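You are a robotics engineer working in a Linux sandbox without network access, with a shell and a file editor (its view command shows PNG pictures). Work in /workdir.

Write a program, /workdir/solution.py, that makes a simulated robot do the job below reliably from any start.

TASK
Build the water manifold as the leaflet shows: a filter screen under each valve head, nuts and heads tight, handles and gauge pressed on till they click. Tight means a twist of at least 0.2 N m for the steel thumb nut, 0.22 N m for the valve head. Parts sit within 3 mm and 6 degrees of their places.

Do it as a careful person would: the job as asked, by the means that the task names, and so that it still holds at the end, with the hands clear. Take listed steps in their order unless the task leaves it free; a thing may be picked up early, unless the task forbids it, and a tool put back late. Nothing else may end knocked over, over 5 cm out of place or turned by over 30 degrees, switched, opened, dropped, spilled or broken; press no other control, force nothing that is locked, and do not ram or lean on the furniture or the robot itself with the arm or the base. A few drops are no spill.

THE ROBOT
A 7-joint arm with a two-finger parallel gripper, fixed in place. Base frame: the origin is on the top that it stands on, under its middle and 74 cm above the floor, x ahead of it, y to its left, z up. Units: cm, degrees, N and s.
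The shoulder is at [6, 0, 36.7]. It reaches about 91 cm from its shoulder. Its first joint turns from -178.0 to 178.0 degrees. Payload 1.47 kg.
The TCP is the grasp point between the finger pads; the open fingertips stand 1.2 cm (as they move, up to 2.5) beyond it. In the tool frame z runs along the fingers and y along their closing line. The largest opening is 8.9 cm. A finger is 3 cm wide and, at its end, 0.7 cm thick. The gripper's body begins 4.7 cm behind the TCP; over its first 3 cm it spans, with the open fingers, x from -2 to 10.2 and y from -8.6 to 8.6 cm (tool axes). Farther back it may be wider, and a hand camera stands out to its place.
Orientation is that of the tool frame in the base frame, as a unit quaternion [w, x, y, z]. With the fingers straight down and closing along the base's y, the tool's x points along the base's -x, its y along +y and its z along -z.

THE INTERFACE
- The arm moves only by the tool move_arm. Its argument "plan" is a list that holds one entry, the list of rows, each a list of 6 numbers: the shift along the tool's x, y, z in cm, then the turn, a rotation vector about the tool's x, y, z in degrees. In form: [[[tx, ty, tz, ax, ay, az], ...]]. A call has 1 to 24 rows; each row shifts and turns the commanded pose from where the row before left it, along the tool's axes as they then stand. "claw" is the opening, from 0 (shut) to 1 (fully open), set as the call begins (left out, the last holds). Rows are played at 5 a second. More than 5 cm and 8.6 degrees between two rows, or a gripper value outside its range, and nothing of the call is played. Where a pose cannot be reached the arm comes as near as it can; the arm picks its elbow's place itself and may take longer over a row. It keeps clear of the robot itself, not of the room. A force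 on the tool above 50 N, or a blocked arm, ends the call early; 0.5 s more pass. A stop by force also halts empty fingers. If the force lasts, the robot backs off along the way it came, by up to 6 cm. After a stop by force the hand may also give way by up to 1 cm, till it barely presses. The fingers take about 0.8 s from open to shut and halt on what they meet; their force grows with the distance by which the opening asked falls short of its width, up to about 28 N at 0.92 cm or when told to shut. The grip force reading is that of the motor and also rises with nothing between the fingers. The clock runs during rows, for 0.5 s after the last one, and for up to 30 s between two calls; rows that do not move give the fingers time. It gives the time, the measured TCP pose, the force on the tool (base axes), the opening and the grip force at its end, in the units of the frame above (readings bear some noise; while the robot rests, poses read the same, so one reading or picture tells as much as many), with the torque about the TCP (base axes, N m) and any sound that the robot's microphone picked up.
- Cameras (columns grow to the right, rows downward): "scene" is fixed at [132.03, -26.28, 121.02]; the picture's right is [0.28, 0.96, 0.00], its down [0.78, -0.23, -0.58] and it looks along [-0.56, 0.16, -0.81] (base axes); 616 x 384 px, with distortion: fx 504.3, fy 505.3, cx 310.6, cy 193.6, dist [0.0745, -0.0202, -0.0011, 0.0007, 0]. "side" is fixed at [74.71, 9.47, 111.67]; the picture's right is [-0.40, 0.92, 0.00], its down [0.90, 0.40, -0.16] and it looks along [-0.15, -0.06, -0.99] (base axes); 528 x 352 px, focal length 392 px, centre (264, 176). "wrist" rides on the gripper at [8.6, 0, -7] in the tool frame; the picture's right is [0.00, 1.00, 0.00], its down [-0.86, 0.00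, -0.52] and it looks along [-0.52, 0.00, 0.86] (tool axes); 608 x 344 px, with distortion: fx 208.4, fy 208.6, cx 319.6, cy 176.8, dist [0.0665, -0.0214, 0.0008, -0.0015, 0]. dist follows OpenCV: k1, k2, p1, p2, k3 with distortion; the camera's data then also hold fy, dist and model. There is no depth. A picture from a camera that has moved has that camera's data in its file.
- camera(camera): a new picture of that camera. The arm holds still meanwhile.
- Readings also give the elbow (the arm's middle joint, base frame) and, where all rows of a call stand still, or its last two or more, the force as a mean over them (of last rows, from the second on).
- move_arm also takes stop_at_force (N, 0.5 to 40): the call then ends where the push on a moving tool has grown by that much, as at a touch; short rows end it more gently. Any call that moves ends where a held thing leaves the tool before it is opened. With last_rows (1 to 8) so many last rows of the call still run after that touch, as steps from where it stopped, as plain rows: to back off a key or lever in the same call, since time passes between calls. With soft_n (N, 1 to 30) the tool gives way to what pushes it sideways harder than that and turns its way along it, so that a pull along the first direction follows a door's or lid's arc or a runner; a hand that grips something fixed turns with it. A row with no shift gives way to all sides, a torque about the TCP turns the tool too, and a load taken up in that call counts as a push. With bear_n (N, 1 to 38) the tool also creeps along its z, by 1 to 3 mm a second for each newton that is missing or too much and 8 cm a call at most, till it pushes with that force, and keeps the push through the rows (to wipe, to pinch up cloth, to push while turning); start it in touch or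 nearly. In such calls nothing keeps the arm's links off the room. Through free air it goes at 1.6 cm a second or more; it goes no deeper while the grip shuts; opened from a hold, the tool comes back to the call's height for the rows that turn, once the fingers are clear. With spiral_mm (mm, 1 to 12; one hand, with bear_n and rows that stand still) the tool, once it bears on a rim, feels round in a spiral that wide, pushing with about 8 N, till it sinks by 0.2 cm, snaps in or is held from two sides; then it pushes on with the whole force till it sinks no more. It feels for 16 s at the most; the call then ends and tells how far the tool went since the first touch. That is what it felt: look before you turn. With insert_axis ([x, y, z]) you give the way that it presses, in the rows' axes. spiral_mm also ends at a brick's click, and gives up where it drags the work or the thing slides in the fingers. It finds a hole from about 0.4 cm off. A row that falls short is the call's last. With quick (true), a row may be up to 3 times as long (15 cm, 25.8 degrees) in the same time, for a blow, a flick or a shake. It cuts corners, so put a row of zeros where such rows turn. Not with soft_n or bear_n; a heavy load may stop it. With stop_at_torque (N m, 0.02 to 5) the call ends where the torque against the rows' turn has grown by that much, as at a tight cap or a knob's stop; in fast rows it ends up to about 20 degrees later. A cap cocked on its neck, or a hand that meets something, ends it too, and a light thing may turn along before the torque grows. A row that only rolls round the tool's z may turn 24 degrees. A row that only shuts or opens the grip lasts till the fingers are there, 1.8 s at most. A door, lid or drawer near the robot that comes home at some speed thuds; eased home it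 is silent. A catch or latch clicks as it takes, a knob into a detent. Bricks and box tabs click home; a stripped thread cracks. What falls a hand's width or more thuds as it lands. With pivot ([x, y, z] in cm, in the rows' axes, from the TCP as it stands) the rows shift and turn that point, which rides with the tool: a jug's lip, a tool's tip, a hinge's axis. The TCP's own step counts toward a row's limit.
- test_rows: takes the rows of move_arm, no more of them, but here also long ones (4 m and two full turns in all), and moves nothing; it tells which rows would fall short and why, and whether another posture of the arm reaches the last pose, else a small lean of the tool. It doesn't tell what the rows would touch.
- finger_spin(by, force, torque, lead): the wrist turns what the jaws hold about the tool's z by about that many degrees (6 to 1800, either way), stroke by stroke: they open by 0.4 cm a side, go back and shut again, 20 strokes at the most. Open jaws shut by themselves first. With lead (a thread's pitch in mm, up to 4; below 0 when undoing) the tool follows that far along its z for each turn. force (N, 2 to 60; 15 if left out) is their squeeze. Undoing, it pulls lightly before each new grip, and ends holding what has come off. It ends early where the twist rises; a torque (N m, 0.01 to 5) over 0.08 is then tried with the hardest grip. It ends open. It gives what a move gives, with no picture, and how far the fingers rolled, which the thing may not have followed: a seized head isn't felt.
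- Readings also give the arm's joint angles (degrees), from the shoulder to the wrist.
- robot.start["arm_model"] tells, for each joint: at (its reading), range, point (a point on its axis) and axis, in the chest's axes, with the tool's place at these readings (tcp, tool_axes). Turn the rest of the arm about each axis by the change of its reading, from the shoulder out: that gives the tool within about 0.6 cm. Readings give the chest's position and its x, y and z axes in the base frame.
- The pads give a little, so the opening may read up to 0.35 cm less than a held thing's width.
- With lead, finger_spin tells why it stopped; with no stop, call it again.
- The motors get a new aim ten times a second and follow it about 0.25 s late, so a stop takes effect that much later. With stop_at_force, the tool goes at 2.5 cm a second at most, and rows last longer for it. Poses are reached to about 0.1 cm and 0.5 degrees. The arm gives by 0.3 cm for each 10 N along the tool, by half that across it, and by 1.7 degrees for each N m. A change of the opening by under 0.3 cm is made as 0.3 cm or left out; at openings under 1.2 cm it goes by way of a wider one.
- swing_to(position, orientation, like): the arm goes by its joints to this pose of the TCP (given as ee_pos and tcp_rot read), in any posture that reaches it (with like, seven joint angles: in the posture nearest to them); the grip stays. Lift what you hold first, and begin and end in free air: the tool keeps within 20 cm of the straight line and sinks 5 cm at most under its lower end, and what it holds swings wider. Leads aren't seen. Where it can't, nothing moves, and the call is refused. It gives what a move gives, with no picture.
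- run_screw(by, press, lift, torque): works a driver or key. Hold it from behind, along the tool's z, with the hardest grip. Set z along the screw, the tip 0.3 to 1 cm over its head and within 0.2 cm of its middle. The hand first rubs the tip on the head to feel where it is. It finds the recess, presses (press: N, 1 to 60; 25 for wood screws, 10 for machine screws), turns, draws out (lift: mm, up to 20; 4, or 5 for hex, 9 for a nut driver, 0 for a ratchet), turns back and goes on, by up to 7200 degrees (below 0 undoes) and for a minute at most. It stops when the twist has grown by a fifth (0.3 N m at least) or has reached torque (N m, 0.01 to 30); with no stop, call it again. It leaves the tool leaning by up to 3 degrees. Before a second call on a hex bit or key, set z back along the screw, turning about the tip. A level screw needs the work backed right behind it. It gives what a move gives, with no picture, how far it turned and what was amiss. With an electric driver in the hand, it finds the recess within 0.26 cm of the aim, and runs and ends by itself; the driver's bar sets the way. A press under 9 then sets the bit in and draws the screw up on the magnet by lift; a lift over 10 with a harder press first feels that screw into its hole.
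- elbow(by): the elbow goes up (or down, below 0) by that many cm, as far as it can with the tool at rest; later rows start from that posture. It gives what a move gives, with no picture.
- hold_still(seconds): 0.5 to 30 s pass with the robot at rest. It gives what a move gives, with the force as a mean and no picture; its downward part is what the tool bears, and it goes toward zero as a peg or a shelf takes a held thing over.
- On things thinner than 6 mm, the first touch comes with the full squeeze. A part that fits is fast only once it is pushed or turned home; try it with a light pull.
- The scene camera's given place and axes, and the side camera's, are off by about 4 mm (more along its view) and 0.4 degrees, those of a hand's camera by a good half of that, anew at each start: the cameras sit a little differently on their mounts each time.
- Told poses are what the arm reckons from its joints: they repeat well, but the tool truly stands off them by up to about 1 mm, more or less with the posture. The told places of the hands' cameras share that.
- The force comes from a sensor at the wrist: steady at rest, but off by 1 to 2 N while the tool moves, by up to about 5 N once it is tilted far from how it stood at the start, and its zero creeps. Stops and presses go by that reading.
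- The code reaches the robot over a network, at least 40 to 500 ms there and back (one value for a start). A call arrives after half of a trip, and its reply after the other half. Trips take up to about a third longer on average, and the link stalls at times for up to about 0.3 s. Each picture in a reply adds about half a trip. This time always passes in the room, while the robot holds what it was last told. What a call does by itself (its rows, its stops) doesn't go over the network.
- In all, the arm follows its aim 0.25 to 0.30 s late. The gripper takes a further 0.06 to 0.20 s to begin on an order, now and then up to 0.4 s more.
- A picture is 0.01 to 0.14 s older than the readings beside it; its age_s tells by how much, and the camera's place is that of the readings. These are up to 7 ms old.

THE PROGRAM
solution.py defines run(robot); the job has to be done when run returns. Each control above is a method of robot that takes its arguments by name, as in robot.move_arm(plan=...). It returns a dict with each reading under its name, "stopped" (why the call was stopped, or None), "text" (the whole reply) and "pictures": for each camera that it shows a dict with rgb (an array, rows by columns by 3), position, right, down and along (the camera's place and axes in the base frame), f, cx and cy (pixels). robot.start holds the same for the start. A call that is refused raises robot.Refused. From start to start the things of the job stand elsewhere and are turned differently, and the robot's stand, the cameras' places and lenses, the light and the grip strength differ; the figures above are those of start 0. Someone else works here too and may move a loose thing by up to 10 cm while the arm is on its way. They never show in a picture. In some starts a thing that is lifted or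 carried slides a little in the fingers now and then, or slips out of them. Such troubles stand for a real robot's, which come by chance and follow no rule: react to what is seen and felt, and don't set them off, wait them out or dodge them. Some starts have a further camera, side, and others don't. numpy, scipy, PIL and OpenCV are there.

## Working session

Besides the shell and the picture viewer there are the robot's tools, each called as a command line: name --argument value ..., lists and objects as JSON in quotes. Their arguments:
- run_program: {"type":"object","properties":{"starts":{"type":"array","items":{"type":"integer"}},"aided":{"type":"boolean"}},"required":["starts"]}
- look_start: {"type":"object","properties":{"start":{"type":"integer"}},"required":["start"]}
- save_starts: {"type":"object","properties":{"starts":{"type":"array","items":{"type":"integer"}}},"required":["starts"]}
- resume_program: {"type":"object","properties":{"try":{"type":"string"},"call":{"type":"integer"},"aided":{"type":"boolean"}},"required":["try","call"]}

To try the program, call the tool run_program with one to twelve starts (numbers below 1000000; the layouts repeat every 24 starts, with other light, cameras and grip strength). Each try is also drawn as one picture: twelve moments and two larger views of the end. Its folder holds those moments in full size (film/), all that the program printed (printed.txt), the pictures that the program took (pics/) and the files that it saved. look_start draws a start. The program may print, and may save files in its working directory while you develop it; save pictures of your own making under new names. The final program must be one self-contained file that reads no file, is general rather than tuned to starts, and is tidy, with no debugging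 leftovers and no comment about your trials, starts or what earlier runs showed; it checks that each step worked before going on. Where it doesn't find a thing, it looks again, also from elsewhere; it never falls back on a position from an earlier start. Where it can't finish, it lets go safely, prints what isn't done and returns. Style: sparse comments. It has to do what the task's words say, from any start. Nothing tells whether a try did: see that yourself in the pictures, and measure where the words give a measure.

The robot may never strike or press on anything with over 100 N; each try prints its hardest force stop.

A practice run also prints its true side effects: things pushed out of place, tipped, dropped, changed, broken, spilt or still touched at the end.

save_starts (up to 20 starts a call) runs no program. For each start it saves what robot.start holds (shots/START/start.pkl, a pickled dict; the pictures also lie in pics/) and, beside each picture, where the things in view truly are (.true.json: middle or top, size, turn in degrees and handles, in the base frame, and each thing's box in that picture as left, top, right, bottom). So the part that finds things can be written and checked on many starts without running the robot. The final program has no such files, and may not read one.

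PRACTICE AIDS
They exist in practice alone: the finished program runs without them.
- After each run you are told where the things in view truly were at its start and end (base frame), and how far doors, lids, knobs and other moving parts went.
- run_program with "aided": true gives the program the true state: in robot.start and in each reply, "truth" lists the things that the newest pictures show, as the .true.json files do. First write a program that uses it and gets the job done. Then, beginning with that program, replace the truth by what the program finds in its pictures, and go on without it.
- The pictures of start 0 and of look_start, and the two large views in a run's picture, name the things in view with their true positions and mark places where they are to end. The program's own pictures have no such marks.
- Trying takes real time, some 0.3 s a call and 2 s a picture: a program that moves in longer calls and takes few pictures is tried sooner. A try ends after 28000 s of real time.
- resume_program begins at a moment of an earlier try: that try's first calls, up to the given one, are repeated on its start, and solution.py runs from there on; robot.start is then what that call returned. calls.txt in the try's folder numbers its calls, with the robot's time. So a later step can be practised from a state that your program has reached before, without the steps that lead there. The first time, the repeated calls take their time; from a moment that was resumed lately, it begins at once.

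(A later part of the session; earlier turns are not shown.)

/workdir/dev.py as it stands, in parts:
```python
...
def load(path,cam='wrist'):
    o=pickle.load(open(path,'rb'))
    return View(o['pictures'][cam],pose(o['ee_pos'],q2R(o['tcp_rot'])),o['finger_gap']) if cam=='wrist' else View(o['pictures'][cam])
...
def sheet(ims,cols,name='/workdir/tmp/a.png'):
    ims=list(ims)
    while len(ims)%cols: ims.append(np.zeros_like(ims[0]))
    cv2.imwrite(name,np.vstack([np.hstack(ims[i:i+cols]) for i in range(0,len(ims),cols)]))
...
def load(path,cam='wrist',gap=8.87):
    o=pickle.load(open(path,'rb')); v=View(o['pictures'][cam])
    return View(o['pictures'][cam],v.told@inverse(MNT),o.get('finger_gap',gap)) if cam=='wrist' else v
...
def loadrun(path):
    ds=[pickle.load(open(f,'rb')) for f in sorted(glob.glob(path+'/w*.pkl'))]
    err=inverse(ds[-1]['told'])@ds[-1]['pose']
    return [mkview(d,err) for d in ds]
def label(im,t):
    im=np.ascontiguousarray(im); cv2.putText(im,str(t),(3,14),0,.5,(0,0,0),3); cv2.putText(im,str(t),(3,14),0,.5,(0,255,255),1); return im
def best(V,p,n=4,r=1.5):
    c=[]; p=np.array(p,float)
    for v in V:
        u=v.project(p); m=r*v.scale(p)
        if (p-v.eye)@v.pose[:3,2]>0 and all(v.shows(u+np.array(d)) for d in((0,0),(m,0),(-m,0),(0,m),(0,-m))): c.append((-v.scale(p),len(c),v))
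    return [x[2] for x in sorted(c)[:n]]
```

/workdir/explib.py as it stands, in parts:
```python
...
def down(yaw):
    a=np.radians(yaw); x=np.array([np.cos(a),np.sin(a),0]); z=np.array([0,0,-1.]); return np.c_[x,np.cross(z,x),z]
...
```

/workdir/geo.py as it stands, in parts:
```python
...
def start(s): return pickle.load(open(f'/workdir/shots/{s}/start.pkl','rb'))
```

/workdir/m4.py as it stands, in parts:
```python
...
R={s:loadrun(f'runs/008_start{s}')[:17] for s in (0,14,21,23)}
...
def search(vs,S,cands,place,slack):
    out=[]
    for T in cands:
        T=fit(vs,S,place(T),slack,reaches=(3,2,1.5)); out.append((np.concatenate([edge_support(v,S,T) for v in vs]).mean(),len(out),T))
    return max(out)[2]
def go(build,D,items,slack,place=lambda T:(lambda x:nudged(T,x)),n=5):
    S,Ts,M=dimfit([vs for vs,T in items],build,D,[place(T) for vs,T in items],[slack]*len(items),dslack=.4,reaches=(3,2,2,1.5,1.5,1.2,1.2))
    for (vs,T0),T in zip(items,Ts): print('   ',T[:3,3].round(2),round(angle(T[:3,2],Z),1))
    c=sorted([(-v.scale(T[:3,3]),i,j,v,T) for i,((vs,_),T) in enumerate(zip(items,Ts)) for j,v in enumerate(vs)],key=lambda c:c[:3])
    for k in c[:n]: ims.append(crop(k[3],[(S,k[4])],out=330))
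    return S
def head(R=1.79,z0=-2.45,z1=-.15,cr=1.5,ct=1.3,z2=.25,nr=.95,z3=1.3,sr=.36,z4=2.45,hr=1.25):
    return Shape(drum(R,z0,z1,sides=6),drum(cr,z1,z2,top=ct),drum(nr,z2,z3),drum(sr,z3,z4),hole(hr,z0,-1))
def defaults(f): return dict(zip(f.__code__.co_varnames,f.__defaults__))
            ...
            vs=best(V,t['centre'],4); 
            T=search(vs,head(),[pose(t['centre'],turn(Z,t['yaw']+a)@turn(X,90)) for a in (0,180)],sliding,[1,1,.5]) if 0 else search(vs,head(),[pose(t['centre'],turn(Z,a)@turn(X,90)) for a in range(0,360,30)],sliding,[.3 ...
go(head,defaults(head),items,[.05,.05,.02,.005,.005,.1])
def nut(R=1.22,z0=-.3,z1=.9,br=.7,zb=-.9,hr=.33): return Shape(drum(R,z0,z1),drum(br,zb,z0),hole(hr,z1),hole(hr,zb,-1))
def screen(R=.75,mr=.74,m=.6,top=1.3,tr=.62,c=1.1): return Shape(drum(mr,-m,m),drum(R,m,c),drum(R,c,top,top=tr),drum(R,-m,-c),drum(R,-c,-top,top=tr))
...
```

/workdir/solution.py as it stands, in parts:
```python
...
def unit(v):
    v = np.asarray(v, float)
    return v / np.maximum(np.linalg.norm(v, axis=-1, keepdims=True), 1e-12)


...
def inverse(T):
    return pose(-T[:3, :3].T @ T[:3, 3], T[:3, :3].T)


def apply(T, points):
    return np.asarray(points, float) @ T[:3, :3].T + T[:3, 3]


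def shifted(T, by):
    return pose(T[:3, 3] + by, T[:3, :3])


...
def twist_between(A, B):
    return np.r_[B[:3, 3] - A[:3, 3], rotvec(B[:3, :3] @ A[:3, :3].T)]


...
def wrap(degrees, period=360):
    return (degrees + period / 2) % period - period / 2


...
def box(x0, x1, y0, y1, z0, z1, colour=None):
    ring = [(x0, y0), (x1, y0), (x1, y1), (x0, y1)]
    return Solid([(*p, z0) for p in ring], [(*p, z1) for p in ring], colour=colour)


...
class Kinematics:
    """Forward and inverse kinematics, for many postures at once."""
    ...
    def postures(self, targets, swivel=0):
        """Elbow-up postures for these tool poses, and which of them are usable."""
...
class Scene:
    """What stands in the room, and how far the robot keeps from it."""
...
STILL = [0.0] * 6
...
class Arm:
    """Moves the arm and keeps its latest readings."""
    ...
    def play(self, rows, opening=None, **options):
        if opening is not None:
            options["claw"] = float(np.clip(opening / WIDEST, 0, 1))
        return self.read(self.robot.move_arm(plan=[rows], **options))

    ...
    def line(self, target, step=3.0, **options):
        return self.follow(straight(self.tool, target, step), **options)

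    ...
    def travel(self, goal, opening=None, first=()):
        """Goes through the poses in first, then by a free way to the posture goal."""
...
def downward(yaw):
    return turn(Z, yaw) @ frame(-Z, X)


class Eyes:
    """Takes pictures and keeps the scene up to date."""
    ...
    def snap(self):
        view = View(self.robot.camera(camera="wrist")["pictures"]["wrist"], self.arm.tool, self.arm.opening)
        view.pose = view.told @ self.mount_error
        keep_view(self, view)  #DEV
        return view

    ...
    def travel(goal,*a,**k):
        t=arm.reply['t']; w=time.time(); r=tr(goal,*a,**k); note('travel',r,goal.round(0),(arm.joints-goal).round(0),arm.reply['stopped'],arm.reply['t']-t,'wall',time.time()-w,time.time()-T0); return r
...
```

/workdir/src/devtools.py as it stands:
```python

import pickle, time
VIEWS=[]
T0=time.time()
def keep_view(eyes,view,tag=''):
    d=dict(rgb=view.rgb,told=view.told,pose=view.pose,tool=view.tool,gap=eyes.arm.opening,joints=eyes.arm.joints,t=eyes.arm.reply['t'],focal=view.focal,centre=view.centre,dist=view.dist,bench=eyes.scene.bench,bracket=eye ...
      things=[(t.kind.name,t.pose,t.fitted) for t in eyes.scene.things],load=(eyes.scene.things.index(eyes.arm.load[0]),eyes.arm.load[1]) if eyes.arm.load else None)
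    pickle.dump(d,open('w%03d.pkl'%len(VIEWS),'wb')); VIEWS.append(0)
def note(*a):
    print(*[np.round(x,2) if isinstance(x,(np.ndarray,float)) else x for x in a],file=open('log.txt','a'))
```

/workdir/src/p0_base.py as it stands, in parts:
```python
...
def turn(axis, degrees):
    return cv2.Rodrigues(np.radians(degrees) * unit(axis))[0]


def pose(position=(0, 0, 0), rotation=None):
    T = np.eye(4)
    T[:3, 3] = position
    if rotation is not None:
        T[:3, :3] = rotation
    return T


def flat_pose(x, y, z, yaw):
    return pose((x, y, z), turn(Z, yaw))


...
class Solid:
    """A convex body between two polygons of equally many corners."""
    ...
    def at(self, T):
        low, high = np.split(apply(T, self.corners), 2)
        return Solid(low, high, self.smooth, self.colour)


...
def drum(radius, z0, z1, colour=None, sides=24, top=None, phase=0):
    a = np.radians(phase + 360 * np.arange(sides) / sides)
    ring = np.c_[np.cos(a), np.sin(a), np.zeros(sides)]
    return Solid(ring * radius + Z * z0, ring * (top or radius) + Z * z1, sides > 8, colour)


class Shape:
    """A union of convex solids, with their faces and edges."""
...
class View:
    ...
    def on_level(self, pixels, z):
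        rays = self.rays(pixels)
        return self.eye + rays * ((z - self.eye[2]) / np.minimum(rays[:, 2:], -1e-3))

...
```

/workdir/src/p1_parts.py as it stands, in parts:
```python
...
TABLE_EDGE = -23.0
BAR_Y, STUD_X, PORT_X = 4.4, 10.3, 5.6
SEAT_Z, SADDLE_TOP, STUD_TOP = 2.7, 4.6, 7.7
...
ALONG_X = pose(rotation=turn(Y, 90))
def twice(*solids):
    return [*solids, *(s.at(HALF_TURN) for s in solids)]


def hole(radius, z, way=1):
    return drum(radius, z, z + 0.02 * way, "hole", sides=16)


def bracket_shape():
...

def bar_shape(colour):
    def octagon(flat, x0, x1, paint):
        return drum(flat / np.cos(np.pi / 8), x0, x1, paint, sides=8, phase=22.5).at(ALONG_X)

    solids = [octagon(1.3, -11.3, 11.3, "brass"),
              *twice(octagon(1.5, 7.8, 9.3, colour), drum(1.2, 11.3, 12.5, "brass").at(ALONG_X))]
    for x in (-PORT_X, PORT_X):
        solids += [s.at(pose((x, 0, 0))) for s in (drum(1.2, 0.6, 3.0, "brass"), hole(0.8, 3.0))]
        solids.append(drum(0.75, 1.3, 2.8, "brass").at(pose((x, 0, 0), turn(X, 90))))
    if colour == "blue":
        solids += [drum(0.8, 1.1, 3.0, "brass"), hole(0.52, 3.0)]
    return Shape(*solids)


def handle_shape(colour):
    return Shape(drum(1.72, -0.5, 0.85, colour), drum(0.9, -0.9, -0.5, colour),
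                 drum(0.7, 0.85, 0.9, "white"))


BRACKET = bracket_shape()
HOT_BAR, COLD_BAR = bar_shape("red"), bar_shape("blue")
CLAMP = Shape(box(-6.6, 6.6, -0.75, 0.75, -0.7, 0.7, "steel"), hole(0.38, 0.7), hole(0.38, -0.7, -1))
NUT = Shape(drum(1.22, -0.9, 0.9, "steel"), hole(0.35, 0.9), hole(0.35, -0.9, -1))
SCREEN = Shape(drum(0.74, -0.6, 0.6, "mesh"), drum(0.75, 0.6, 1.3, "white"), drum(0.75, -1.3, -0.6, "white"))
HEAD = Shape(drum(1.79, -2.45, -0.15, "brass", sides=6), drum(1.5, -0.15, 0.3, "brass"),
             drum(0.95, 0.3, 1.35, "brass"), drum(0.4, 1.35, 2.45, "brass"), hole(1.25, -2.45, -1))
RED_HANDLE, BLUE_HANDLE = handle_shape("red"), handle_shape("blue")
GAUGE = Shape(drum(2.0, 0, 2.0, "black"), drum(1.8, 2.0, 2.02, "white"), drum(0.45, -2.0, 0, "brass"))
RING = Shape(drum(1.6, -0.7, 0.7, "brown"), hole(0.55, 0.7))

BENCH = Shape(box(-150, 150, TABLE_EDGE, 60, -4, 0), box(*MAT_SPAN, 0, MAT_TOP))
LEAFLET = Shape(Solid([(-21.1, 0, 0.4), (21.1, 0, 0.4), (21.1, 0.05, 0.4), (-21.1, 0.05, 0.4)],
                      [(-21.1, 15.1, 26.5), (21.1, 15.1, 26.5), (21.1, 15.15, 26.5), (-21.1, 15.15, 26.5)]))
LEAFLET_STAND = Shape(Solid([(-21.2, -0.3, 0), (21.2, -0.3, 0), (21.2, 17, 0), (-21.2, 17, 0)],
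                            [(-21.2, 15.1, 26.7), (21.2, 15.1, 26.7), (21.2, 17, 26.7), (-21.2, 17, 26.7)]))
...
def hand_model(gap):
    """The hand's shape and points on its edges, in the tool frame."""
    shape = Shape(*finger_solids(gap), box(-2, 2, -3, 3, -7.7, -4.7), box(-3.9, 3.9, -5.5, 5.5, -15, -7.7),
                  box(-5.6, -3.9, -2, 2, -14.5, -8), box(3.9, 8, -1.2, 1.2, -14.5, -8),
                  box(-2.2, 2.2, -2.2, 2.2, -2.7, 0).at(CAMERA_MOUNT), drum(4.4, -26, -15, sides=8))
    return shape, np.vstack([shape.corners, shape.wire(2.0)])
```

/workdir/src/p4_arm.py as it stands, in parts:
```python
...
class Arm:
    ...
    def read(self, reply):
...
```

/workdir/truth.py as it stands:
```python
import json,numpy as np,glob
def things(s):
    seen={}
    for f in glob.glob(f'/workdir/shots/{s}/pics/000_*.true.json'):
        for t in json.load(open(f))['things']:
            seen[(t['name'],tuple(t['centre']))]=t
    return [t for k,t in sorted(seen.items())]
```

View /workdir/tmp/a.png

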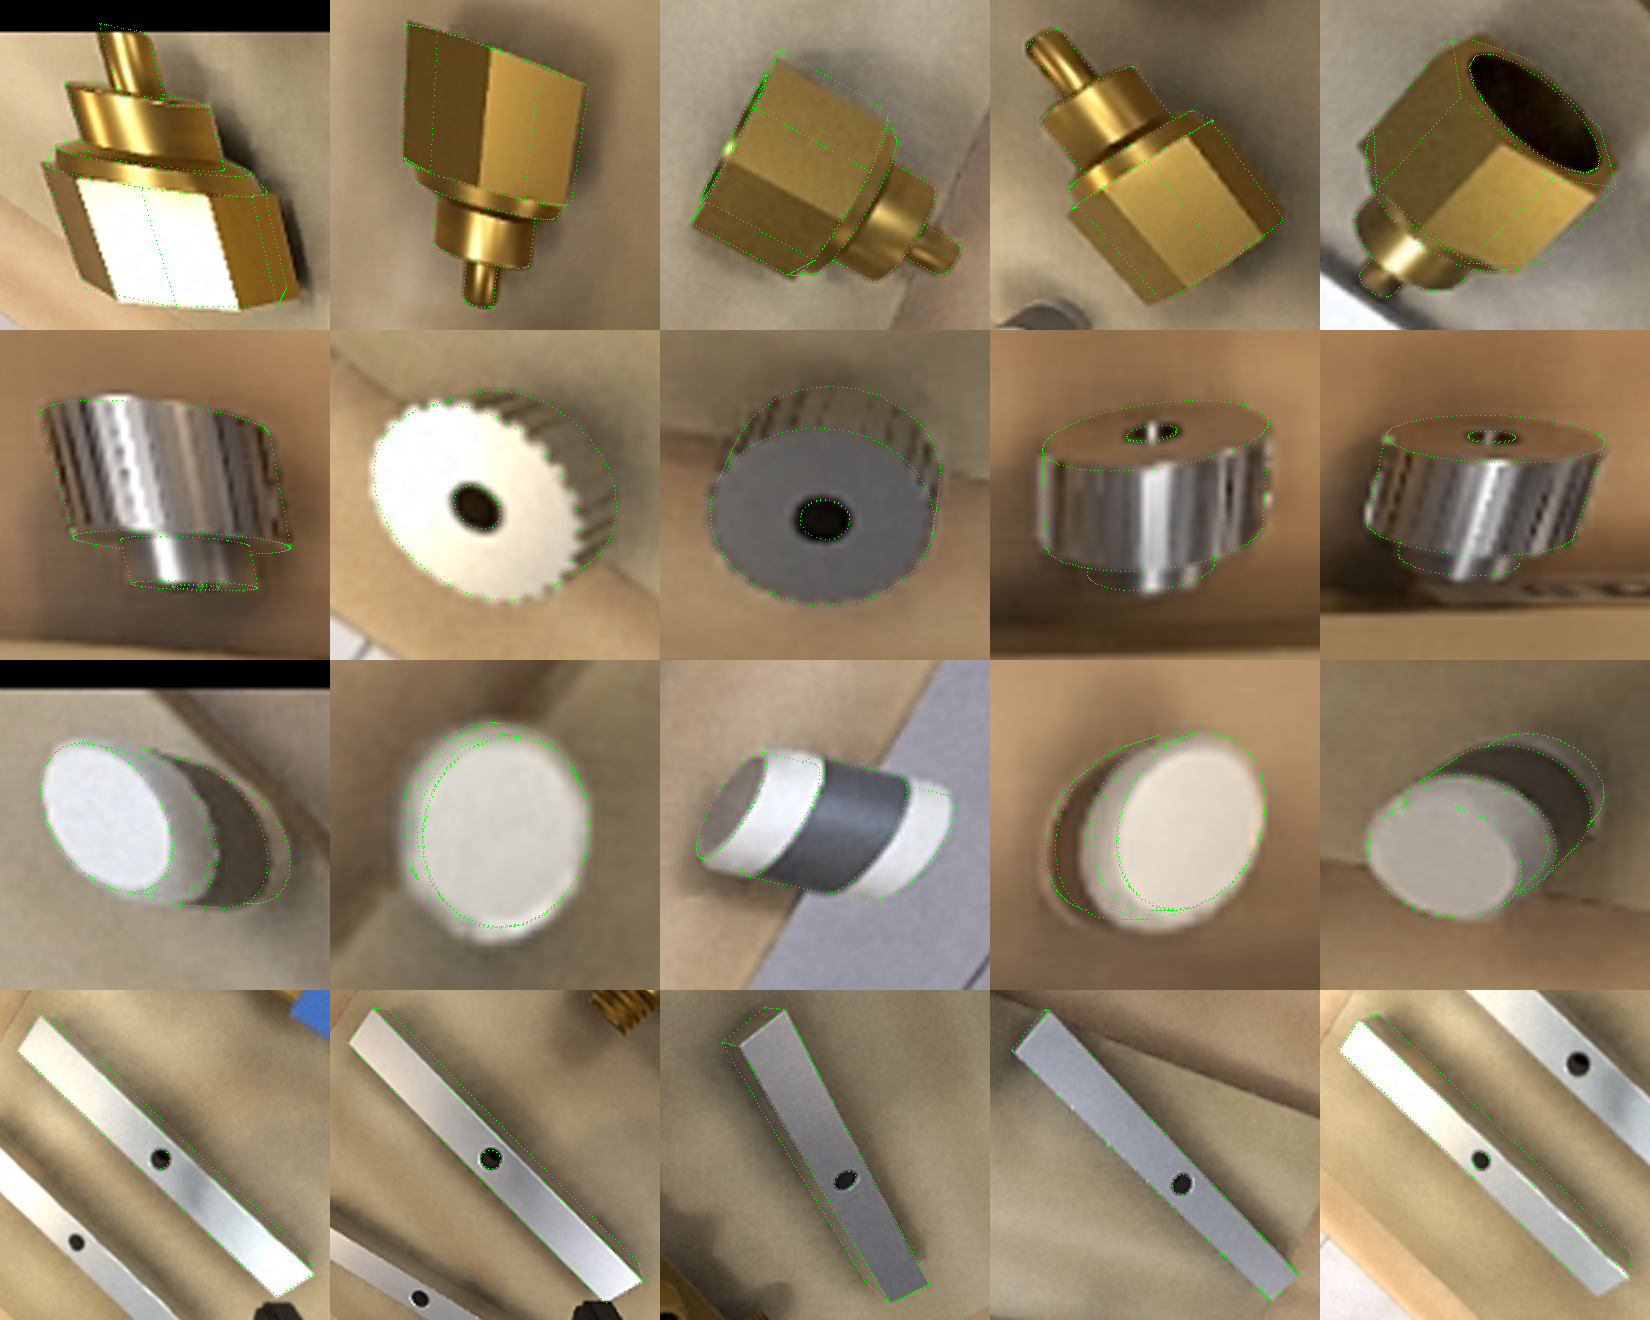

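```bash
cd /workdir && python - <<'EOF'
s=open('m4.py').read()
s=s[:s.index('def nut(')].replace('sides=6)','sides=6,phase=30)').replace("T[2,3]=t['foot_top_z'][0]+1.55","T[2,3]=t['centre'][2]-.05").replace("[.05,.05,.02,.005,.005,.1]","[.1,.1,.02,.1,.1,.1]")
s+='''
def screen(R=.75,mr=.74,m=.6,top=1.3,tr=.65): return Shape(drum(mr,-m,m),drum(R,m,top,top=tr),drum(R,-m,-top,top=tr))
f=screen; items=[]
for s,V in R.items():
    for t in things(s):
        if t['name']=='filter screen':
            vs=best(V,t['centre'],4,1)
            if len(vs)<2: continue
            T=pose(t['centre']) if t['tilt']==0 else search(vs,f(),[pose(t['centre'],turn(Z,a)@turn(X,90)) for a in range(0,360,30)],sliding,[.3,.3,.5]); items.append((vs,T))
go(f,defaults(f),items,[.1,.1,.02,.005,.005,.1])
def handle(R=1.83,w=.17,z0=-.9,z1=.9,cr=.7,cz=.92):
    ring=np.array([turn(Z,a)@(R,s*w,0) for a in (0,90,180,270) for s in (-1,1)])
    sq=Solid(ring+z0*Z,ring+z1*Z,True)
    return Shape(sq,sq.at(flat_pose(0,0,0,45)),drum(cr,z1-.1,cz))
def gauge(R=2,z0=.5,z1=2,dr=1.82,hr=.8,hz=-.3,sr=.45,zb=-2):
    return Shape(drum(R,z0,z1),drum(dr,z1,z1+.02),drum(hr,hz,z0),drum(sr,zb,hz))
items=[]
for s,i,uv,z in ((14,4,(187,96),3),(0,4,(500,124),1.8),(0,4,(308,44),3),(0,4,(292,88),3),(0,4,(419,49),3),(21,4,(255,116),3),(23,4,(416,132),3)):
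    V=R[s]; p=V[i].on_level([uv],z)[0]-Z*.9; vs=best(V,p,4)
    items.append((vs,search(vs,handle(),[flat_pose(*p,a) for a in range(0,45,9)],sliding,[.3,.3,.5])))
go(handle,defaults(handle),items,[.2,.2,.02,.005,.005,.1])
items=[]
for s,i,uv,z in ((0,4,(361,139),5.2),(14,4,(343,183),5.2),(21,6,(339,116),5.2)):
    V=R[s]; p=V[i].on_level([uv],z)[0]-Z*2; vs=best(V,p,8)
    items.append((vs,search(vs,gauge(),[flat_pose(*p,0)],sliding,[.3,.3,.5])))
go(gauge,defaults(gauge),items,[.2,.2,.02,.005,.005,.1])
sheet(ims,5)
'''
open('m5.py','w').write(s)
EOF
rm -f tmp/a.png; time python m5.py | grep -v '^\['
```

```text
median err px 0.29 n 16525
{'R': 1.8, 'z0': -2.44, 'z1': -0.19, 'cr': 1.6, 'ct': 1.44, 'z2': 0.16, 'nr': 1.02, 'z3': 1.31, 'sr': 0.34, 'z4': 2.4, 'hr': 1.28}
    [36.99 19.22  2.76] 90.5
    [40.59  8.77  2.76] 90.5
    [43.92 15.61  2.77] 90.5
    [29.83  9.18  2.75] 89.9
    [36.32  0.18  2.76] 89.7
    [ 48.52 -14.78   2.75] 90.3
    [ 49.4  -29.82   2.76] 89.9
    [28.37 44.77  1.56] 90.1
    [38.3  27.03  2.76] 90.2
    [43.36 36.77  2.77] 90.3
    [66.24  9.58  2.74] 89.7
    [21.16 13.45  2.75] 90.2
    [38.19 12.48  2.74] 89.8
    [39.93 21.43  2.75] 89.1
median err px 0.28 n 8406
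{'R': 0.73, 'mr': 0.74, 'm': 0.59, 'top': 1.31, 'tr': 0.64}
    [28.15 23.11  2.51] 0.0
    [ 33.11 -10.15   2.5 ] 0.0
    [40.53 23.64  2.51] 0.0
    [68.39 -5.06  2.51] 0.0
    [19.67 -0.87  2.5 ] 0.0
    [ 20.56 -23.52   2.5 ] 0.0
    [45.31 16.05  1.29] 0.0
    [53.11  5.06  1.3 ] 0.0
    [29.29 33.89  2.51] 0.0
    [43.77 45.12  0.71] 90.0
    [54.48 30.63  0.71] 90.0
    [65.24 16.44  2.49] 0.0
    [33.5  29.34  2.49] 0.0
    [46.81 18.48  2.5 ] 0.0
    [49.92 15.35  2.49] 0.0
    [59.36  1.53  2.5 ] 0.0
median err px 0.24 n 6767
{'R': 1.83, 'w': 0.15, 'z0': -0.41, 'z1': 0.9, 'cr': 0.71, 'cz': 0.94}
    [24.99 -5.33  2.1 ] 0.0
    [17.5  19.23  0.9 ] 0.0
    [33.84 -1.34  2.1 ] 0.0
    [38.33  2.51  2.11] 0.1
    [22.42  6.1   2.09] 0.0
    [34.86 21.75  2.1 ] 0.0
    [26.01 10.49  2.1 ] 0.0
median err px 0.35 n 4005
{'R': 1.97, 'z0': 0.39, 'z1': 2.03, 'dr': 1.83, 'hr': 0.74, 'hz': -0.18, 'sr': 0.47, 'zb': -1.89}
    [34.36 12.38  3.22] 0.1
    [46.46 -5.03  3.2 ] 0.1
    [81.05 -0.46  3.18] 0.0
real	0m13.549s
user	0m16.611s
sys	0m0.121s
```

View /workdir/tmp/a.png

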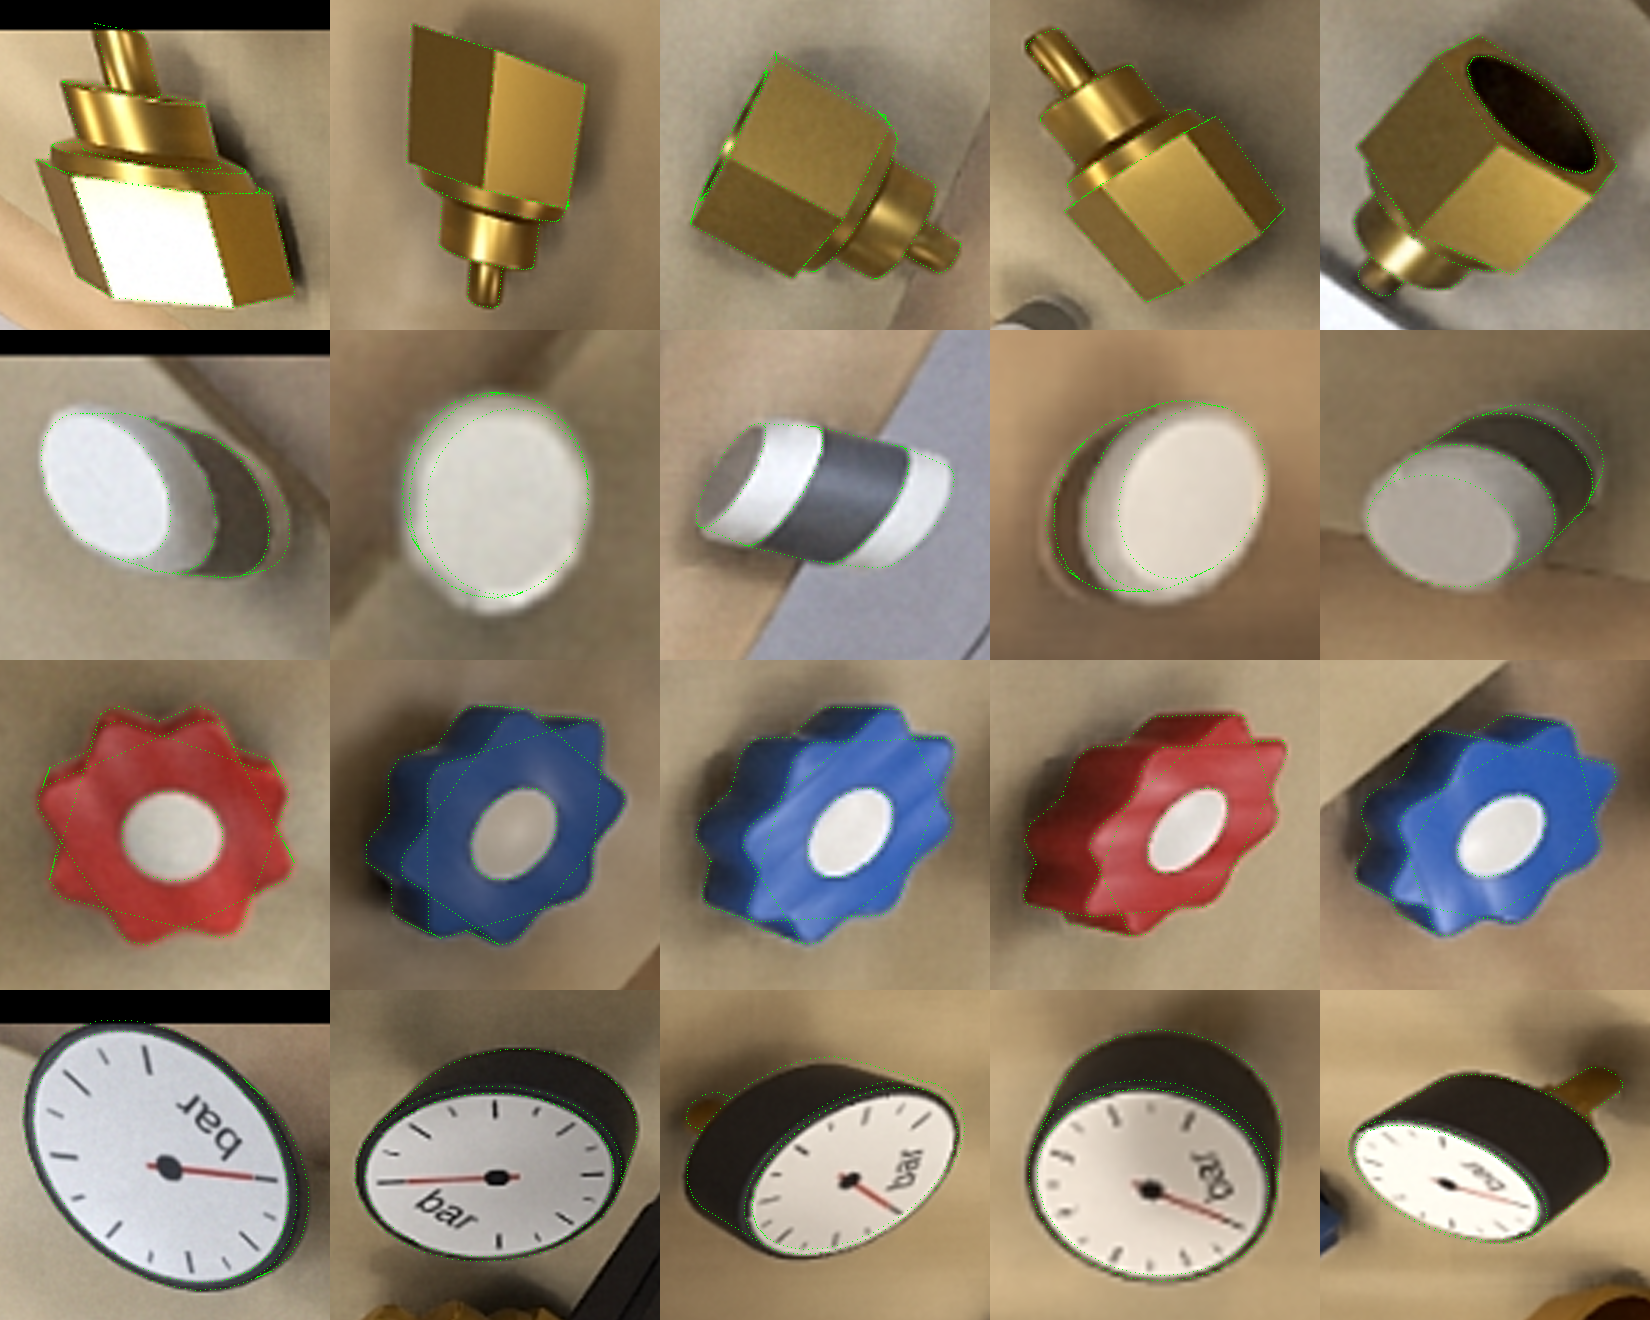

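```bash
cd /workdir && python - <<'EOF'
s=open('src/p1_parts.py').read()
a=s.index('def bar_shape'); b=s.index('BENCH = ')
s=s[:a]+'''def bar_shape(colour):
    def octagon(flat, x0, x1, paint):
        return drum(flat / np.cos(np.pi / 8), x0, x1, paint, sides=8, phase=22.5).at(ALONG_X)

    solids = [octagon(1.3, -11.3, 11.3, "brass"),
              *twice(octagon(1.6, 8.1, 9.4, colour), drum(1.2, 11.3, 12.48, "brass").at(ALONG_X))]
    for x in (-PORT_X, PORT_X):
        solids += [s.at(pose((x, 0, 0))) for s in (drum(1.18, 0.6, PORT_TOP, "brass"), hole(0.83, PORT_TOP))]
        solids.append(drum(0.7, 1.3, 2.7, "brass").at(pose((x, 0, 0.2), turn(X, 90))))
    if colour == "blue":
        solids += [drum(0.86, 1.1, PORT_TOP, "brass"), hole(0.56, PORT_TOP)]
    return Shape(*solids)


def handle_shape(colour):
    ring = np.array([turn(Z, a) @ (1.83, y, 0) for a in (0, 90, 180, 270) for y in (-0.15, 0.15)])
    lobes = Solid(ring - 0.4 * Z, ring + 0.9 * Z, True, colour)
    return Shape(lobes, lobes.at(flat_pose(0, 0, 0, 45)), drum(0.9, -0.9, -0.4, colour),
                 drum(0.71, 0.9, 0.94, "white"), hole(0.38, -0.9, -1))


BRACKET = bracket_shape()
HOT_BAR, COLD_BAR = bar_shape("red"), bar_shape("blue")
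CLAMP = Shape(box(-6.6, 6.6, -0.75, 0.75, -0.7, 0.7, "steel"), hole(0.35, 0.7), hole(0.35, -0.7, -1))
NUT = Shape(drum(1.23, -0.4, 0.89, "steel"), drum(0.73, -0.89, -0.4, "steel"), hole(0.29, 0.89), hole(0.29, -0.89, -1))
SCREEN = Shape(drum(0.74, -0.6, 0.6, "mesh"), *(drum(0.75, 0.6 * s, 1.3 * s, "white", top=0.65) for s in (1, -1)))
HEAD = Shape(drum(1.79, -2.45, -0.2, "brass", sides=6, phase=30), drum(1.58, -0.2, 0.15, "brass", top=1.44),
             drum(1.02, 0.15, 1.32, "brass"), drum(0.34, 1.32, 2.42, "brass"), hole(1.28, -2.45, -1))
RED_HANDLE, BLUE_HANDLE = handle_shape("red"), handle_shape("blue")
GAUGE = Shape(drum(1.98, 0.4, 2.0, "black"), drum(1.83, 2.0, 2.04, "white"), drum(0.74, -0.3, 0.4, "brass"),
              drum(0.47, -2.0, -0.3, "brass"))
RING = Shape(drum(1.6, -0.7, 0.7, "brown"), hole(0.55, 0.7))

'''+s[b:]
s=s.replace('BAR_Y, STUD_X, PORT_X = 4.4, 10.3, 5.6','BAR_Y, STUD_X, PORT_X, PORT_TOP = 4.4, 10.3, 5.5, 2.7')
open('src/p1_parts.py','w').write(s)
EOF
cat > e4.py <<'EOF'
import os
class Kind:
    def __init__(s,name,shape): s.name,s.shape=name,shape
class Ex:
    def __init__(s,robot):
        s.robot=robot
        if 'arm_model' not in robot.start:
            st=pickle.load(open('/workdir/shots/0/start.pkl','rb')); r=robot.hold_still(seconds=.5); robot.start={**st,**r}
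        s.scene=Scene(); s.arm=Arm(robot,s.scene); s.eyes=Eyes(robot,s.arm,s.scene)
        d=pickle.load(open('/workdir/runs/008_start0/w016.pkl','rb'))
        s.B=s.scene.bench=s.scene.bracket=d['bracket']; s.scene.leaflet=d['leaflet']; s.eyes.mount_error=inverse(d['told'])@d['pose']
    def say(s,tag,full=False):
        r=s.arm.reply; note(tag,'t',r['t'],'B',apply(inverse(s.B),r['ee_pos']),'F',r['force'],'M',r['ft_torque'],'gap',r['finger_gap'],r['grasp_force'],r['stopped'],[l for l in r['text'].split('\n') if l.split(':')[0] not in('t','ee_pos','tcp_rot','force','ft_torque','finger_gap','grasp_force','joint angles','elbow','chest position','chest axes')])
    def go(s,T,opening=None):
        q,ok=s.arm.kin.postures(T); assert ok[0],q
        assert s.arm.travel(q[0],opening),s.arm.reply['text']
    def pick(s,tool,opening,to=0):
        s.go(shifted(tool@pose((0,0,-3)),6*Z),opening); s.arm.line(tool@pose((0,0,-2))); s.arm.line(tool,1,stop_at_force=8); s.say('at')
        s.arm.play([STILL]*3,to); s.say('shut'); s.arm.line(shifted(s.arm.tool,9*Z-3*unit(tool[:3,3]*(1,1,0))),2); s.arm.play([STILL]*3); s.say('lifted'); s.eyes.snap()
    def hover(s,tool,h):
        s.go(shifted(tool,(h+7)*Z)); s.arm.line(shifted(tool,h*Z),2); s.arm.line(shifted(tool,h*Z)); s.say('hover'); note(twist_between(s.arm.tool,shifted(tool,h*Z))); s.eyes.snap()
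    def leave(s,opening):
        s.arm.play([STILL]*3,opening); s.say('open'); s.arm.line(shifted(s.arm.tool,8*Z),2); s.eyes.snap(); s.truth()
    def truth(s):
        r=s.robot.camera(camera='wrist')
        for t in r.get('truth',[]):
            p=apply(inverse(s.B),t['centre'])
            if abs(p[0])<14 and abs(p[1])<10: note('    ',t['name'],p,wrap(t['yaw']-135),t['tilt'],{k:v for k,v in t.items() if k not in('name','centre','size','yaw','tilt','box','foot_top_z')})
def grip(z,pitch=0,spin=0,x=0):
    "tool in part frame: fingertip centre at height z"
    return pose((x,0,z),turn(Z,spin)@turn(Y,pitch)@downward(0))@pose((0,0,-2.5))
def run(robot):
    e=Ex(robot); a=e.arm; B=e.B
    for P,y in ((flat_pose(64.4,-37.9,2.8,134.6)@pose((.05,.53,0)),4.4),(flat_pose(70.1,-32.3,2.8,134.6)@pose((.08,.53,0)),-4.4)):
        g=grip(-.8,15,180)
        e.pick(P@g,4.6)
        T=B@pose((0,y,4.0))@g
        e.hover(T,2.8)
        a.line(shifted(T,-.3*Z),.25,stop_at_force=12); e.say('down')
        e.leave(4.2)
    for P,x in ((flat_pose(78.72,-30.4,1.9,135),10.3),(flat_pose(81.68,-24.27,1.9,152),-10.3)):
        g=grip(.35,32,180,x=-.8)
        e.pick(P@g,3.2)
        T=B@flat_pose(x,0,6.0,90)@g
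        e.hover(T,2.9)
        a.line(shifted(T,-.3*Z),.2,stop_at_force=4); e.say('down')
        a.play([STILL]*5,bear_n=8,spiral_mm=4,insert_axis=list(-a.tool[2,:3])); e.say('spiral')
        e.leave(3)
EOF
cat src/p*.py src/devtools.py e4.py > solution.py; cat > /tmp/t.py <<'EOF'
import sys; sys.path.insert(0,'/workdir')
exec(open('/workdir/solution.py').read())
st=pickle.load(open('/workdir/shots/0/start.pkl','rb')); k=Kinematics(st); B=pickle.load(open('/workdir/runs/008_start0/w016.pkl','rb'))['bracket']
for P,g,Q in ((flat_pose(64.4,-37.9,2.8,134.6),grip(-.8,15,180),B@pose((0,4.4,4))),(flat_pose(81.68,-24.27,1.9,152),grip(.35,32,180,x=-.8),B@flat_pose(10.3,0,6,90)),(flat_pose(78.72,-30.4,1.9,135),grip(.35,32,180,x=-.8),B@flat_pose(-10.3,0,6,90))):
    for T in (P@g,shifted(P@g@pose((0,0,-3)),6*Z),Q@g):
        q,ok=k.postures(T); print(q.round(),ok,T[:3,2].round(2),apply(T,hand_model(3)[1])[:,2].min())
    print(apply(g,[(1.55,0,2.5),(-1.55,0,2.5)]))
EOF
python /tmp/t.py
```

```text
[[-34.  93.   0.  29.   3.  91.  11.]] [False] [-0.18  0.18 -0.97] 1.620877956211233
[[-34.  85.   0.  29.   3.  99.  11.]] [False] [-0.18  0.18 -0.97] 10.518655435078438
[[-21.  33.   0. 120.  10.  41.  17.]] [ True] [-0.18  0.18 -0.97] 2.8208779562112327
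[[-1.49718503e+00  1.83352286e-16 -1.20116952e+00]
 [ 1.49718503e+00 -1.83352286e-16 -3.98830480e-01]]
[[-20.  99.   0.  29.   6. 116.  12.]] [False] [-0.47  0.25 -0.85] 1.4479820306260245
[[-21.  95.   0.  29.   8. 128.  16.]] [False] [-0.47  0.25 -0.85] 9.992126319095302
[[  7.  30.  -0. 121. -22.  57. -20.]] [ True] [-0.38 -0.37 -0.85] 5.547982030626023
[[-2.11447455e+00  1.60976705e-16 -4.71374860e-01]
 [ 5.14474549e-01 -1.60976705e-16  1.17137486e+00]]
[[-27.  99.   0.  29.  12. 113.  26.]] [False] [-0.37  0.37 -0.85] 1.4479820306260245
[[-28.  95.   0.  29.  15. 124.  31.]] [False] [-0.37  0.37 -0.85] 9.992126319095302
[[ -7.  52.  -0.  82. -26.  69. -37.]] [ True] [-0.38 -0.37 -0.85] 5.547982030626023
[[-2.11447455e+00  1.60976705e-16 -4.71374860e-01]
 [ 5.14474549e-01 -1.60976705e-16  1.17137486e+00]]
```

```bash
cd /workdir && sed -i 's/grip(-.8,15,180)/grip(-.8,-15,180)/; s/grip(.35,32,180,x=-.8)/grip(.35,-32,180,x=-.5)/g' e4.py /tmp/t.py && cat src/p*.py src/devtools.py e4.py > solution.py; python /tmp/t.py
```

```text
[[-32.  58.  -0.  82.  -8.  25.  20.]] [ True] [ 0.18 -0.18 -0.97] 1.620877956211233
[[-32.  46.  -0.  88.  -6.  32.  18.]] [ True] [ 0.18 -0.18 -0.97] 10.518655435078438
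[[-23.  27.  -1. 138. -73.   5.  94.]] [ True] [ 0.18 -0.18 -0.97] 2.8208779562112327
[[-1.49718503e+00  1.83352286e-16 -3.98830480e-01]
 [ 1.49718503e+00 -1.83352286e-16 -1.20116952e+00]]
[[-18.  73.  -0.  61. -20.  15.  28.]] [ True] [ 0.47 -0.25 -0.85] 1.447982030626024
[[-17.  58.  -0.  75. -20.  16.  28.]] [ True] [ 0.47 -0.25 -0.85] 9.992126319095302
[[ -12.   15.    0.  149.   96.   26. -149.]] [ True] [ 0.38  0.37 -0.85] 5.547982030626022
[[-1.81447455e+00  1.60976705e-16  1.17137486e+00]
 [ 8.14474549e-01 -1.60976705e-16 -4.71374860e-01]]
[[-22.  73.  -0.  59. -35.  21.  53.]] [ True] [ 0.37 -0.37 -0.85] 1.447982030626024
[[-21.  58.  -0.  73. -33.  23.  52.]] [ True] [ 0.37 -0.37 -0.85] 9.992126319095302
[[ -27.   35.    0.  115.   61.   35. -125.]] [ True] [ 0.38  0.37 -0.85] 5.547982030626022
[[-1.81447455e+00  1.60976705e-16  1.17137486e+00]
 [ 8.14474549e-01 -1.60976705e-16 -4.71374860e-01]]
```

run_program --starts '[0]' --aided true

```text
start 0: the program ran to its end; ended at 140 s after 71 calls; force stops 0; side effects: none; picture: runs/009_start0/film.png
truly, at the start (base frame, cm): manifold bracket middle [51.0, -10.1, 4.5], turned 135.0 degrees; hot water bar middle [64.4, -37.9, 3.4], turned 135.0 degrees; cold water bar middle [70.1, -32.3, 3.4], turned 135.0 degrees; clamp bar middle [78.7, -30.5, 1.9], turned -135.0 degrees; clamp bar middle [81.7, -24.3, 1.9], turned 62.0 degrees; filter screen middle [68.4, -5.1, 2.5], turned 107.0 degrees; filter screen middle [33.1, -10.2, 2.5], turned 77.0 degrees; filter screen middle [40.5, 23.6, 2.5], turned -116.0 degrees; filter screen middle [28.2, 23.0, 2.5], turned -136.0 degrees; steel thumb nut middle [73.0, -9.8, 2.1], turned -165.0 degrees; steel thumb nut middle [66.4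, -0.9, 2.1], turned -151.0 degrees; valve head middle [43.9, 15.5, 2.8], turned -11.0 degrees; valve head middle [40.6, 8.7, 2.8], turned 6.0 degrees; valve head middle [37.0, 19.1, 2.8], turned 30.0 degrees; valve head middle [23.5, 27.6, 1.4], turned -138.0 degrees; red valve handle middle [33.9, -1.4, 2.1], turned -55.0 degrees
truly, at the end (base frame, cm): manifold bracket middle [51.0, -10.1, 4.5], turned 135.0 degrees; hot water bar middle [47.9, -13.1, 4.7], turned 135.0 degrees; cold water bar middle [54.2, -7.0, 4.7], turned 135.0 degrees; clamp bar middle [43.5, -3.1, 6.1], turned -46.0 degrees; clamp bar middle [57.7, -17.8, 6.1], turned 135.0 degrees; filter screen middle [68.4, -5.1, 2.5], turned 107.0 degrees; filter screen middle [33.1, -10.2, 2.5], turned 77.0 degrees; filter screen middle [40.5, 23.6, 2.5], turned -116.0 degrees; filter screen middle [28.2, 23.0, 2.5], turned -136.0 degrees; steel thumb nut middle [73.0, -9.8, 2.1], turned -165.0 degrees; steel thumb nut middle [66.4, -0.9, 2.1], turned -151.0 degrees; valve head middle [43.9, 15.5, 2.8], turned -11.0 degrees; valve head middle [40.6, 8.7, 2.8], turned 6.0 degrees; valve head middle [37.0, 19.1, 2.8], turned 30.0 degrees; valve head middle [23.5, 27.6, 1.4], turned -138.0 degrees; red valve handle middle [33.9, -1.4, 2.1], turned -55.0 degrees
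```

```bash
cd /workdir && cat runs/009_start0/log.txt | grep -v bracket; tail -3 runs/009_start0/calls.txt | cut -c1-200; cat > show.py <<'EOF'
from dev import *
run=sorted(glob.glob('runs/'+sys.argv[1]+'*'))[0] if not os.path.isdir('runs/'+sys.argv[1]) else 'runs/'+sys.argv[1]
fs=sorted(glob.glob(run+'/w*.pkl')); idx=eval(sys.argv[2]) if len(sys.argv)>2 else range(len(fs))
if os.path.exists('tmp/a.png'): os.remove('tmp/a.png')
sheet([label(pickle.load(open(fs[i],'rb'))['rgb'][:,:,::-1],i) for i in idx],3 if len(idx)>4 else 2)
EOF
python show.py 009
```

```text
at t 12.6 B [-28.67   9.95   4.42] F [-0.2, -0.1, 0.4] M [0.04, -0.02, 0.02] gap 4.56 0.0 None ["joints allow a turn about the tool's z of: [190.0, -220.0]"]
shut t 14.4 B [-28.64   9.99   4.4 ] F [-0.8, -1.0, 0.3] M [0.0, -0.1, -0.03] gap 2.6 27.9 None ['mean force: [-0.62, -0.5, 0.43]', "joints allow a turn about the tool's z of: [190.0, -220.0]"]
lifted t 19.0 B [-25.65  10.8   13.39] F [0.2, -0.4, -5.4] M [0.08, 0.06, 0.01] gap 2.6 28.2 None ['mean force: [-0.01, -0.54, -5.4]', "joints allow a turn about the tool's z of: [190.0, -220.0]"]
hover t 25.2 B [0.55 4.39 8.41] F [0.0, -0.8, -5.7] M [0.12, -0.01, 0.0] gap 2.6 27.8 None ["joints allow a turn about the tool's z of: [200.0, -260.0]"]
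[-0.08  0.07  0.   -0.   -0.01 -0.  ]
down t 29.1 B [0.65 4.41 5.71] F [-0.1, -0.4, -5.6] M [0.01, -0.03, 0.0] gap 2.6 28.2 stopped in row 13: the force on the tool changed by as much as was asked; the commanded pose now lies on the row's line, as far along as the tool got ["joints allow a turn about the tool's z of: [200.0, -270.0]", "stopped in row 13: the force on the tool changed by as much as was asked; the commanded pose now lies on the row's line, as far along as the tool got"]
open t 30.8 B [0.65 4.41 5.7 ] F [0.0, -0.3, 0.0] M [0.05, -0.01, 0.02] gap 4.15 0.1 None ['mean force: [-0.23, -0.29, -0.67]', "joints allow a turn about the tool's z of: [200.0, -270.0]"]
     hot water bar [0.01 3.91 4.7 ] 0.0 0 {}
at t 38.1 B [-28.58   2.06   4.49] F [0.1, -0.1, -0.3] M [0.01, 0.0, 0.01] gap 4.56 0.0 None ["joints allow a turn about the tool's z of: [180.0, -220.0]"]
shut t 39.8 B [-28.55   2.02   4.44] F [-0.3, 0.2, 0.2] M [0.01, 0.0, 0.01] gap 2.6 28.4 None ['mean force: [-0.17, -0.13, -0.03]', "joints allow a turn about the tool's z of: [180.0, -220.0]"]
lifted t 43.0 B [-25.73   3.06  13.37] F [0.0, -0.4, -5.5] M [0.09, 0.03, 0.01] gap 2.6 28.0 None ['mean force: [-0.03, -0.29, -5.47]', "joints allow a turn about the tool's z of: [180.0, -230.0]"]
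hover t 48.1 B [ 0.69 -4.33  8.41] F [0.0, -0.3, -5.6] M [0.07, 0.02, 0.01] gap 2.6 27.8 None ["joints allow a turn about the tool's z of: [180.0, -270.0]"]
[ 0.08  0.02  0.   -0.   -0.01 -0.  ]
down t 51.7 B [ 0.63 -4.42  5.73] F [-3.7, -1.8, 3.3] M [0.08, 0.23, 0.24] gap 2.6 27.5 None ["joints allow a turn about the tool's z of: [180.0, -270.0]"]
open t 53.9 B [ 0.64 -4.41  5.73] F [-0.2, -0.2, 0.0] M [0.03, -0.04, 0.02] gap 4.15 0.2 None ['mean force: [-0.29, -0.18, -0.92]', "joints allow a turn about the tool's z of: [180.0, -270.0]"]
     hot water bar [-0.06  3.84  4.7 ] 0.0 0 {}
     cold water bar [-0.13 -4.93  4.7 ] 0.0 0 {}
at t 62.8 B [-33.14  -5.96   4.22] F [0.0, -0.2, -0.1] M [0.04, 0.0, 0.03] gap 3.16 0.0 None ["joints allow a turn about the tool's z of: [160.0, -240.0]"]
shut t 64.5 B [-33.12  -6.01   4.27] F [-0.5, 0.5, 0.7] M [-0.05, -0.02, -0.02] gap 1.52 28.1 None ['mean force: [-0.02, -0.36, 0.25]', "joints allow a turn about the tool's z of: [160.0, -240.0]"]
lifted t 67.6 B [-30.42  -4.76  13.23] F [-0.1, -0.4, -0.7] M [0.07, -0.01, 0.03] gap 1.52 28.3 None ['mean force: [-0.11, -0.35, -0.82]', "joints allow a turn about the tool's z of: [170.0, -240.0]"]
hover t 77.8 B [10.26  0.81 11.35] F [-0.3, -0.5, -0.8] M [0.06, -0.05, 0.01] gap 1.49 28.0 None ["joints allow a turn about the tool's z of: [310.0, -30.0]"]
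[-0.04  0.02  0.02 -0.    0.   -0.01]
down t 82.1 B [10.27  0.88  8.48] F [-0.6, -0.3, 0.2] M [-0.01, 0.0, 0.0] gap 1.49 27.6 stopped in row 16: the force on the tool changed by as much as was asked; the commanded pose now lies on the row's line, as far along as the tool got ["joints allow a turn about the tool's z of: [320.0, -20.0]", "stopped in row 16: the force on the tool changed by as much as was asked; the commanded pose now lies on the row's line, as far along as the tool got"]
spiral t 89.8 B [10.14  0.95  8.48] F [-0.7, -0.2, 0.1] M [0.06, -0.03, 0.02] gap 1.49 28.0 stopped in row 5: it sank and bears again, or is held from two sides; the commanded pose is now the measured one ['mean force: [-1.09, -0.66, 7.34]', "joints allow a turn about the tool's z of: [320.0, -20.0]", 'the tool went since the first touch: [0.06, -0.14, -0.01]', 'stopped in row 5: it sank and bears again, or is held from two sides; the commanded pose is now the measured one']
open t 91.4 B [10.14  0.93  8.47] F [0.1, -0.4, -0.1] M [0.05, 0.0, 0.03] gap 3.01 0.0 None ['mean force: [-0.03, -0.3, -0.14]', "joints allow a turn about the tool's z of: [320.0, -20.0]"]
     hot water bar [-0.06  3.84  4.7 ] 0.0 0 {}
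     cold water bar [-0.13 -4.93  4.7 ] 0.0 0 {}
     clamp bar [10.09  0.03  6.1 ] 178.0 0 {}
at t 101.3 B [-30.97 -12.08   4.36] F [0.1, -0.3, -0.2] M [0.05, 0.02, 0.02] gap 3.32 0.0 None ["joints allow a turn about the tool's z of: [190.0, -220.0]"]
shut t 103.0 B [-30.97 -12.09   4.37] F [0.1, -0.2, 0.1] M [0.03, 0.0, 0.02] gap 1.52 28.0 None ['mean force: [0.21, -0.31, 0.13]', "joints allow a turn about the tool's z of: [190.0, -220.0]"]
lifted t 106.0 B [-28.34 -10.62  13.39] F [0.1, -0.2, -0.9] M [0.04, 0.0, 0.02] gap 1.52 28.2 None ['mean force: [0.21, -0.28, -0.73]', "joints allow a turn about the tool's z of: [190.0, -230.0]"]
hover t 114.1 B [-10.32   0.83  11.42] F [-0.1, -0.3, -0.8] M [0.05, -0.03, 0.01] gap 1.49 28.1 None ["joints allow a turn about the tool's z of: [300.0, -130.0]"]
[-0.01  0.02 -0.05 -0.    0.    0.  ]
down t 118.6 B [-10.4    0.82   8.61] F [-0.1, -0.2, 0.8] M [0.09, -0.06, 0.02] gap 1.49 27.6 stopped in row 17: the force on the tool changed by as much as was asked; the commanded pose now lies on the row's line, as far along as the tool got ["joints allow a turn about the tool's z of: [300.0, -130.0]", "stopped in row 17: the force on the tool changed by as much as was asked; the commanded pose now lies on the row's line, as far along as the tool got"]
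spiral t 135.9 B [-10.22   0.96   8.53] F [11.3, -4.2, 3.9] M [0.04, -0.15, -0.03] gap 1.52 27.5 None ['mean force: [0.67, -0.03, 7.05]', "joints allow a turn about the tool's z of: [300.0, -130.0]", 'the tool went since the first touch: [-0.18, 0.03, -0.05]']
open t 138.1 B [-10.24   0.96   8.54] F [0.3, 0.0, 0.0] M [-0.01, 0.03, 0.01] gap 3.01 0.1 None ['mean force: [0.41, -0.18, 0.06]', "joints allow a turn about the tool's z of: [300.0, -130.0]"]
     hot water bar [-0.06  3.84  4.7 ] 0.0 0 {}
     cold water bar [-0.13 -4.93  4.7 ] 0.0 0 {}
     clamp bar [10.16 -0.04  6.1 ] 179.0 0 {}
     clamp bar [-10.28   0.15   6.1 ] 0.0 0 {}
69 139.6 s move_arm
70 139.8 s camera
71 140.0 s camera
```

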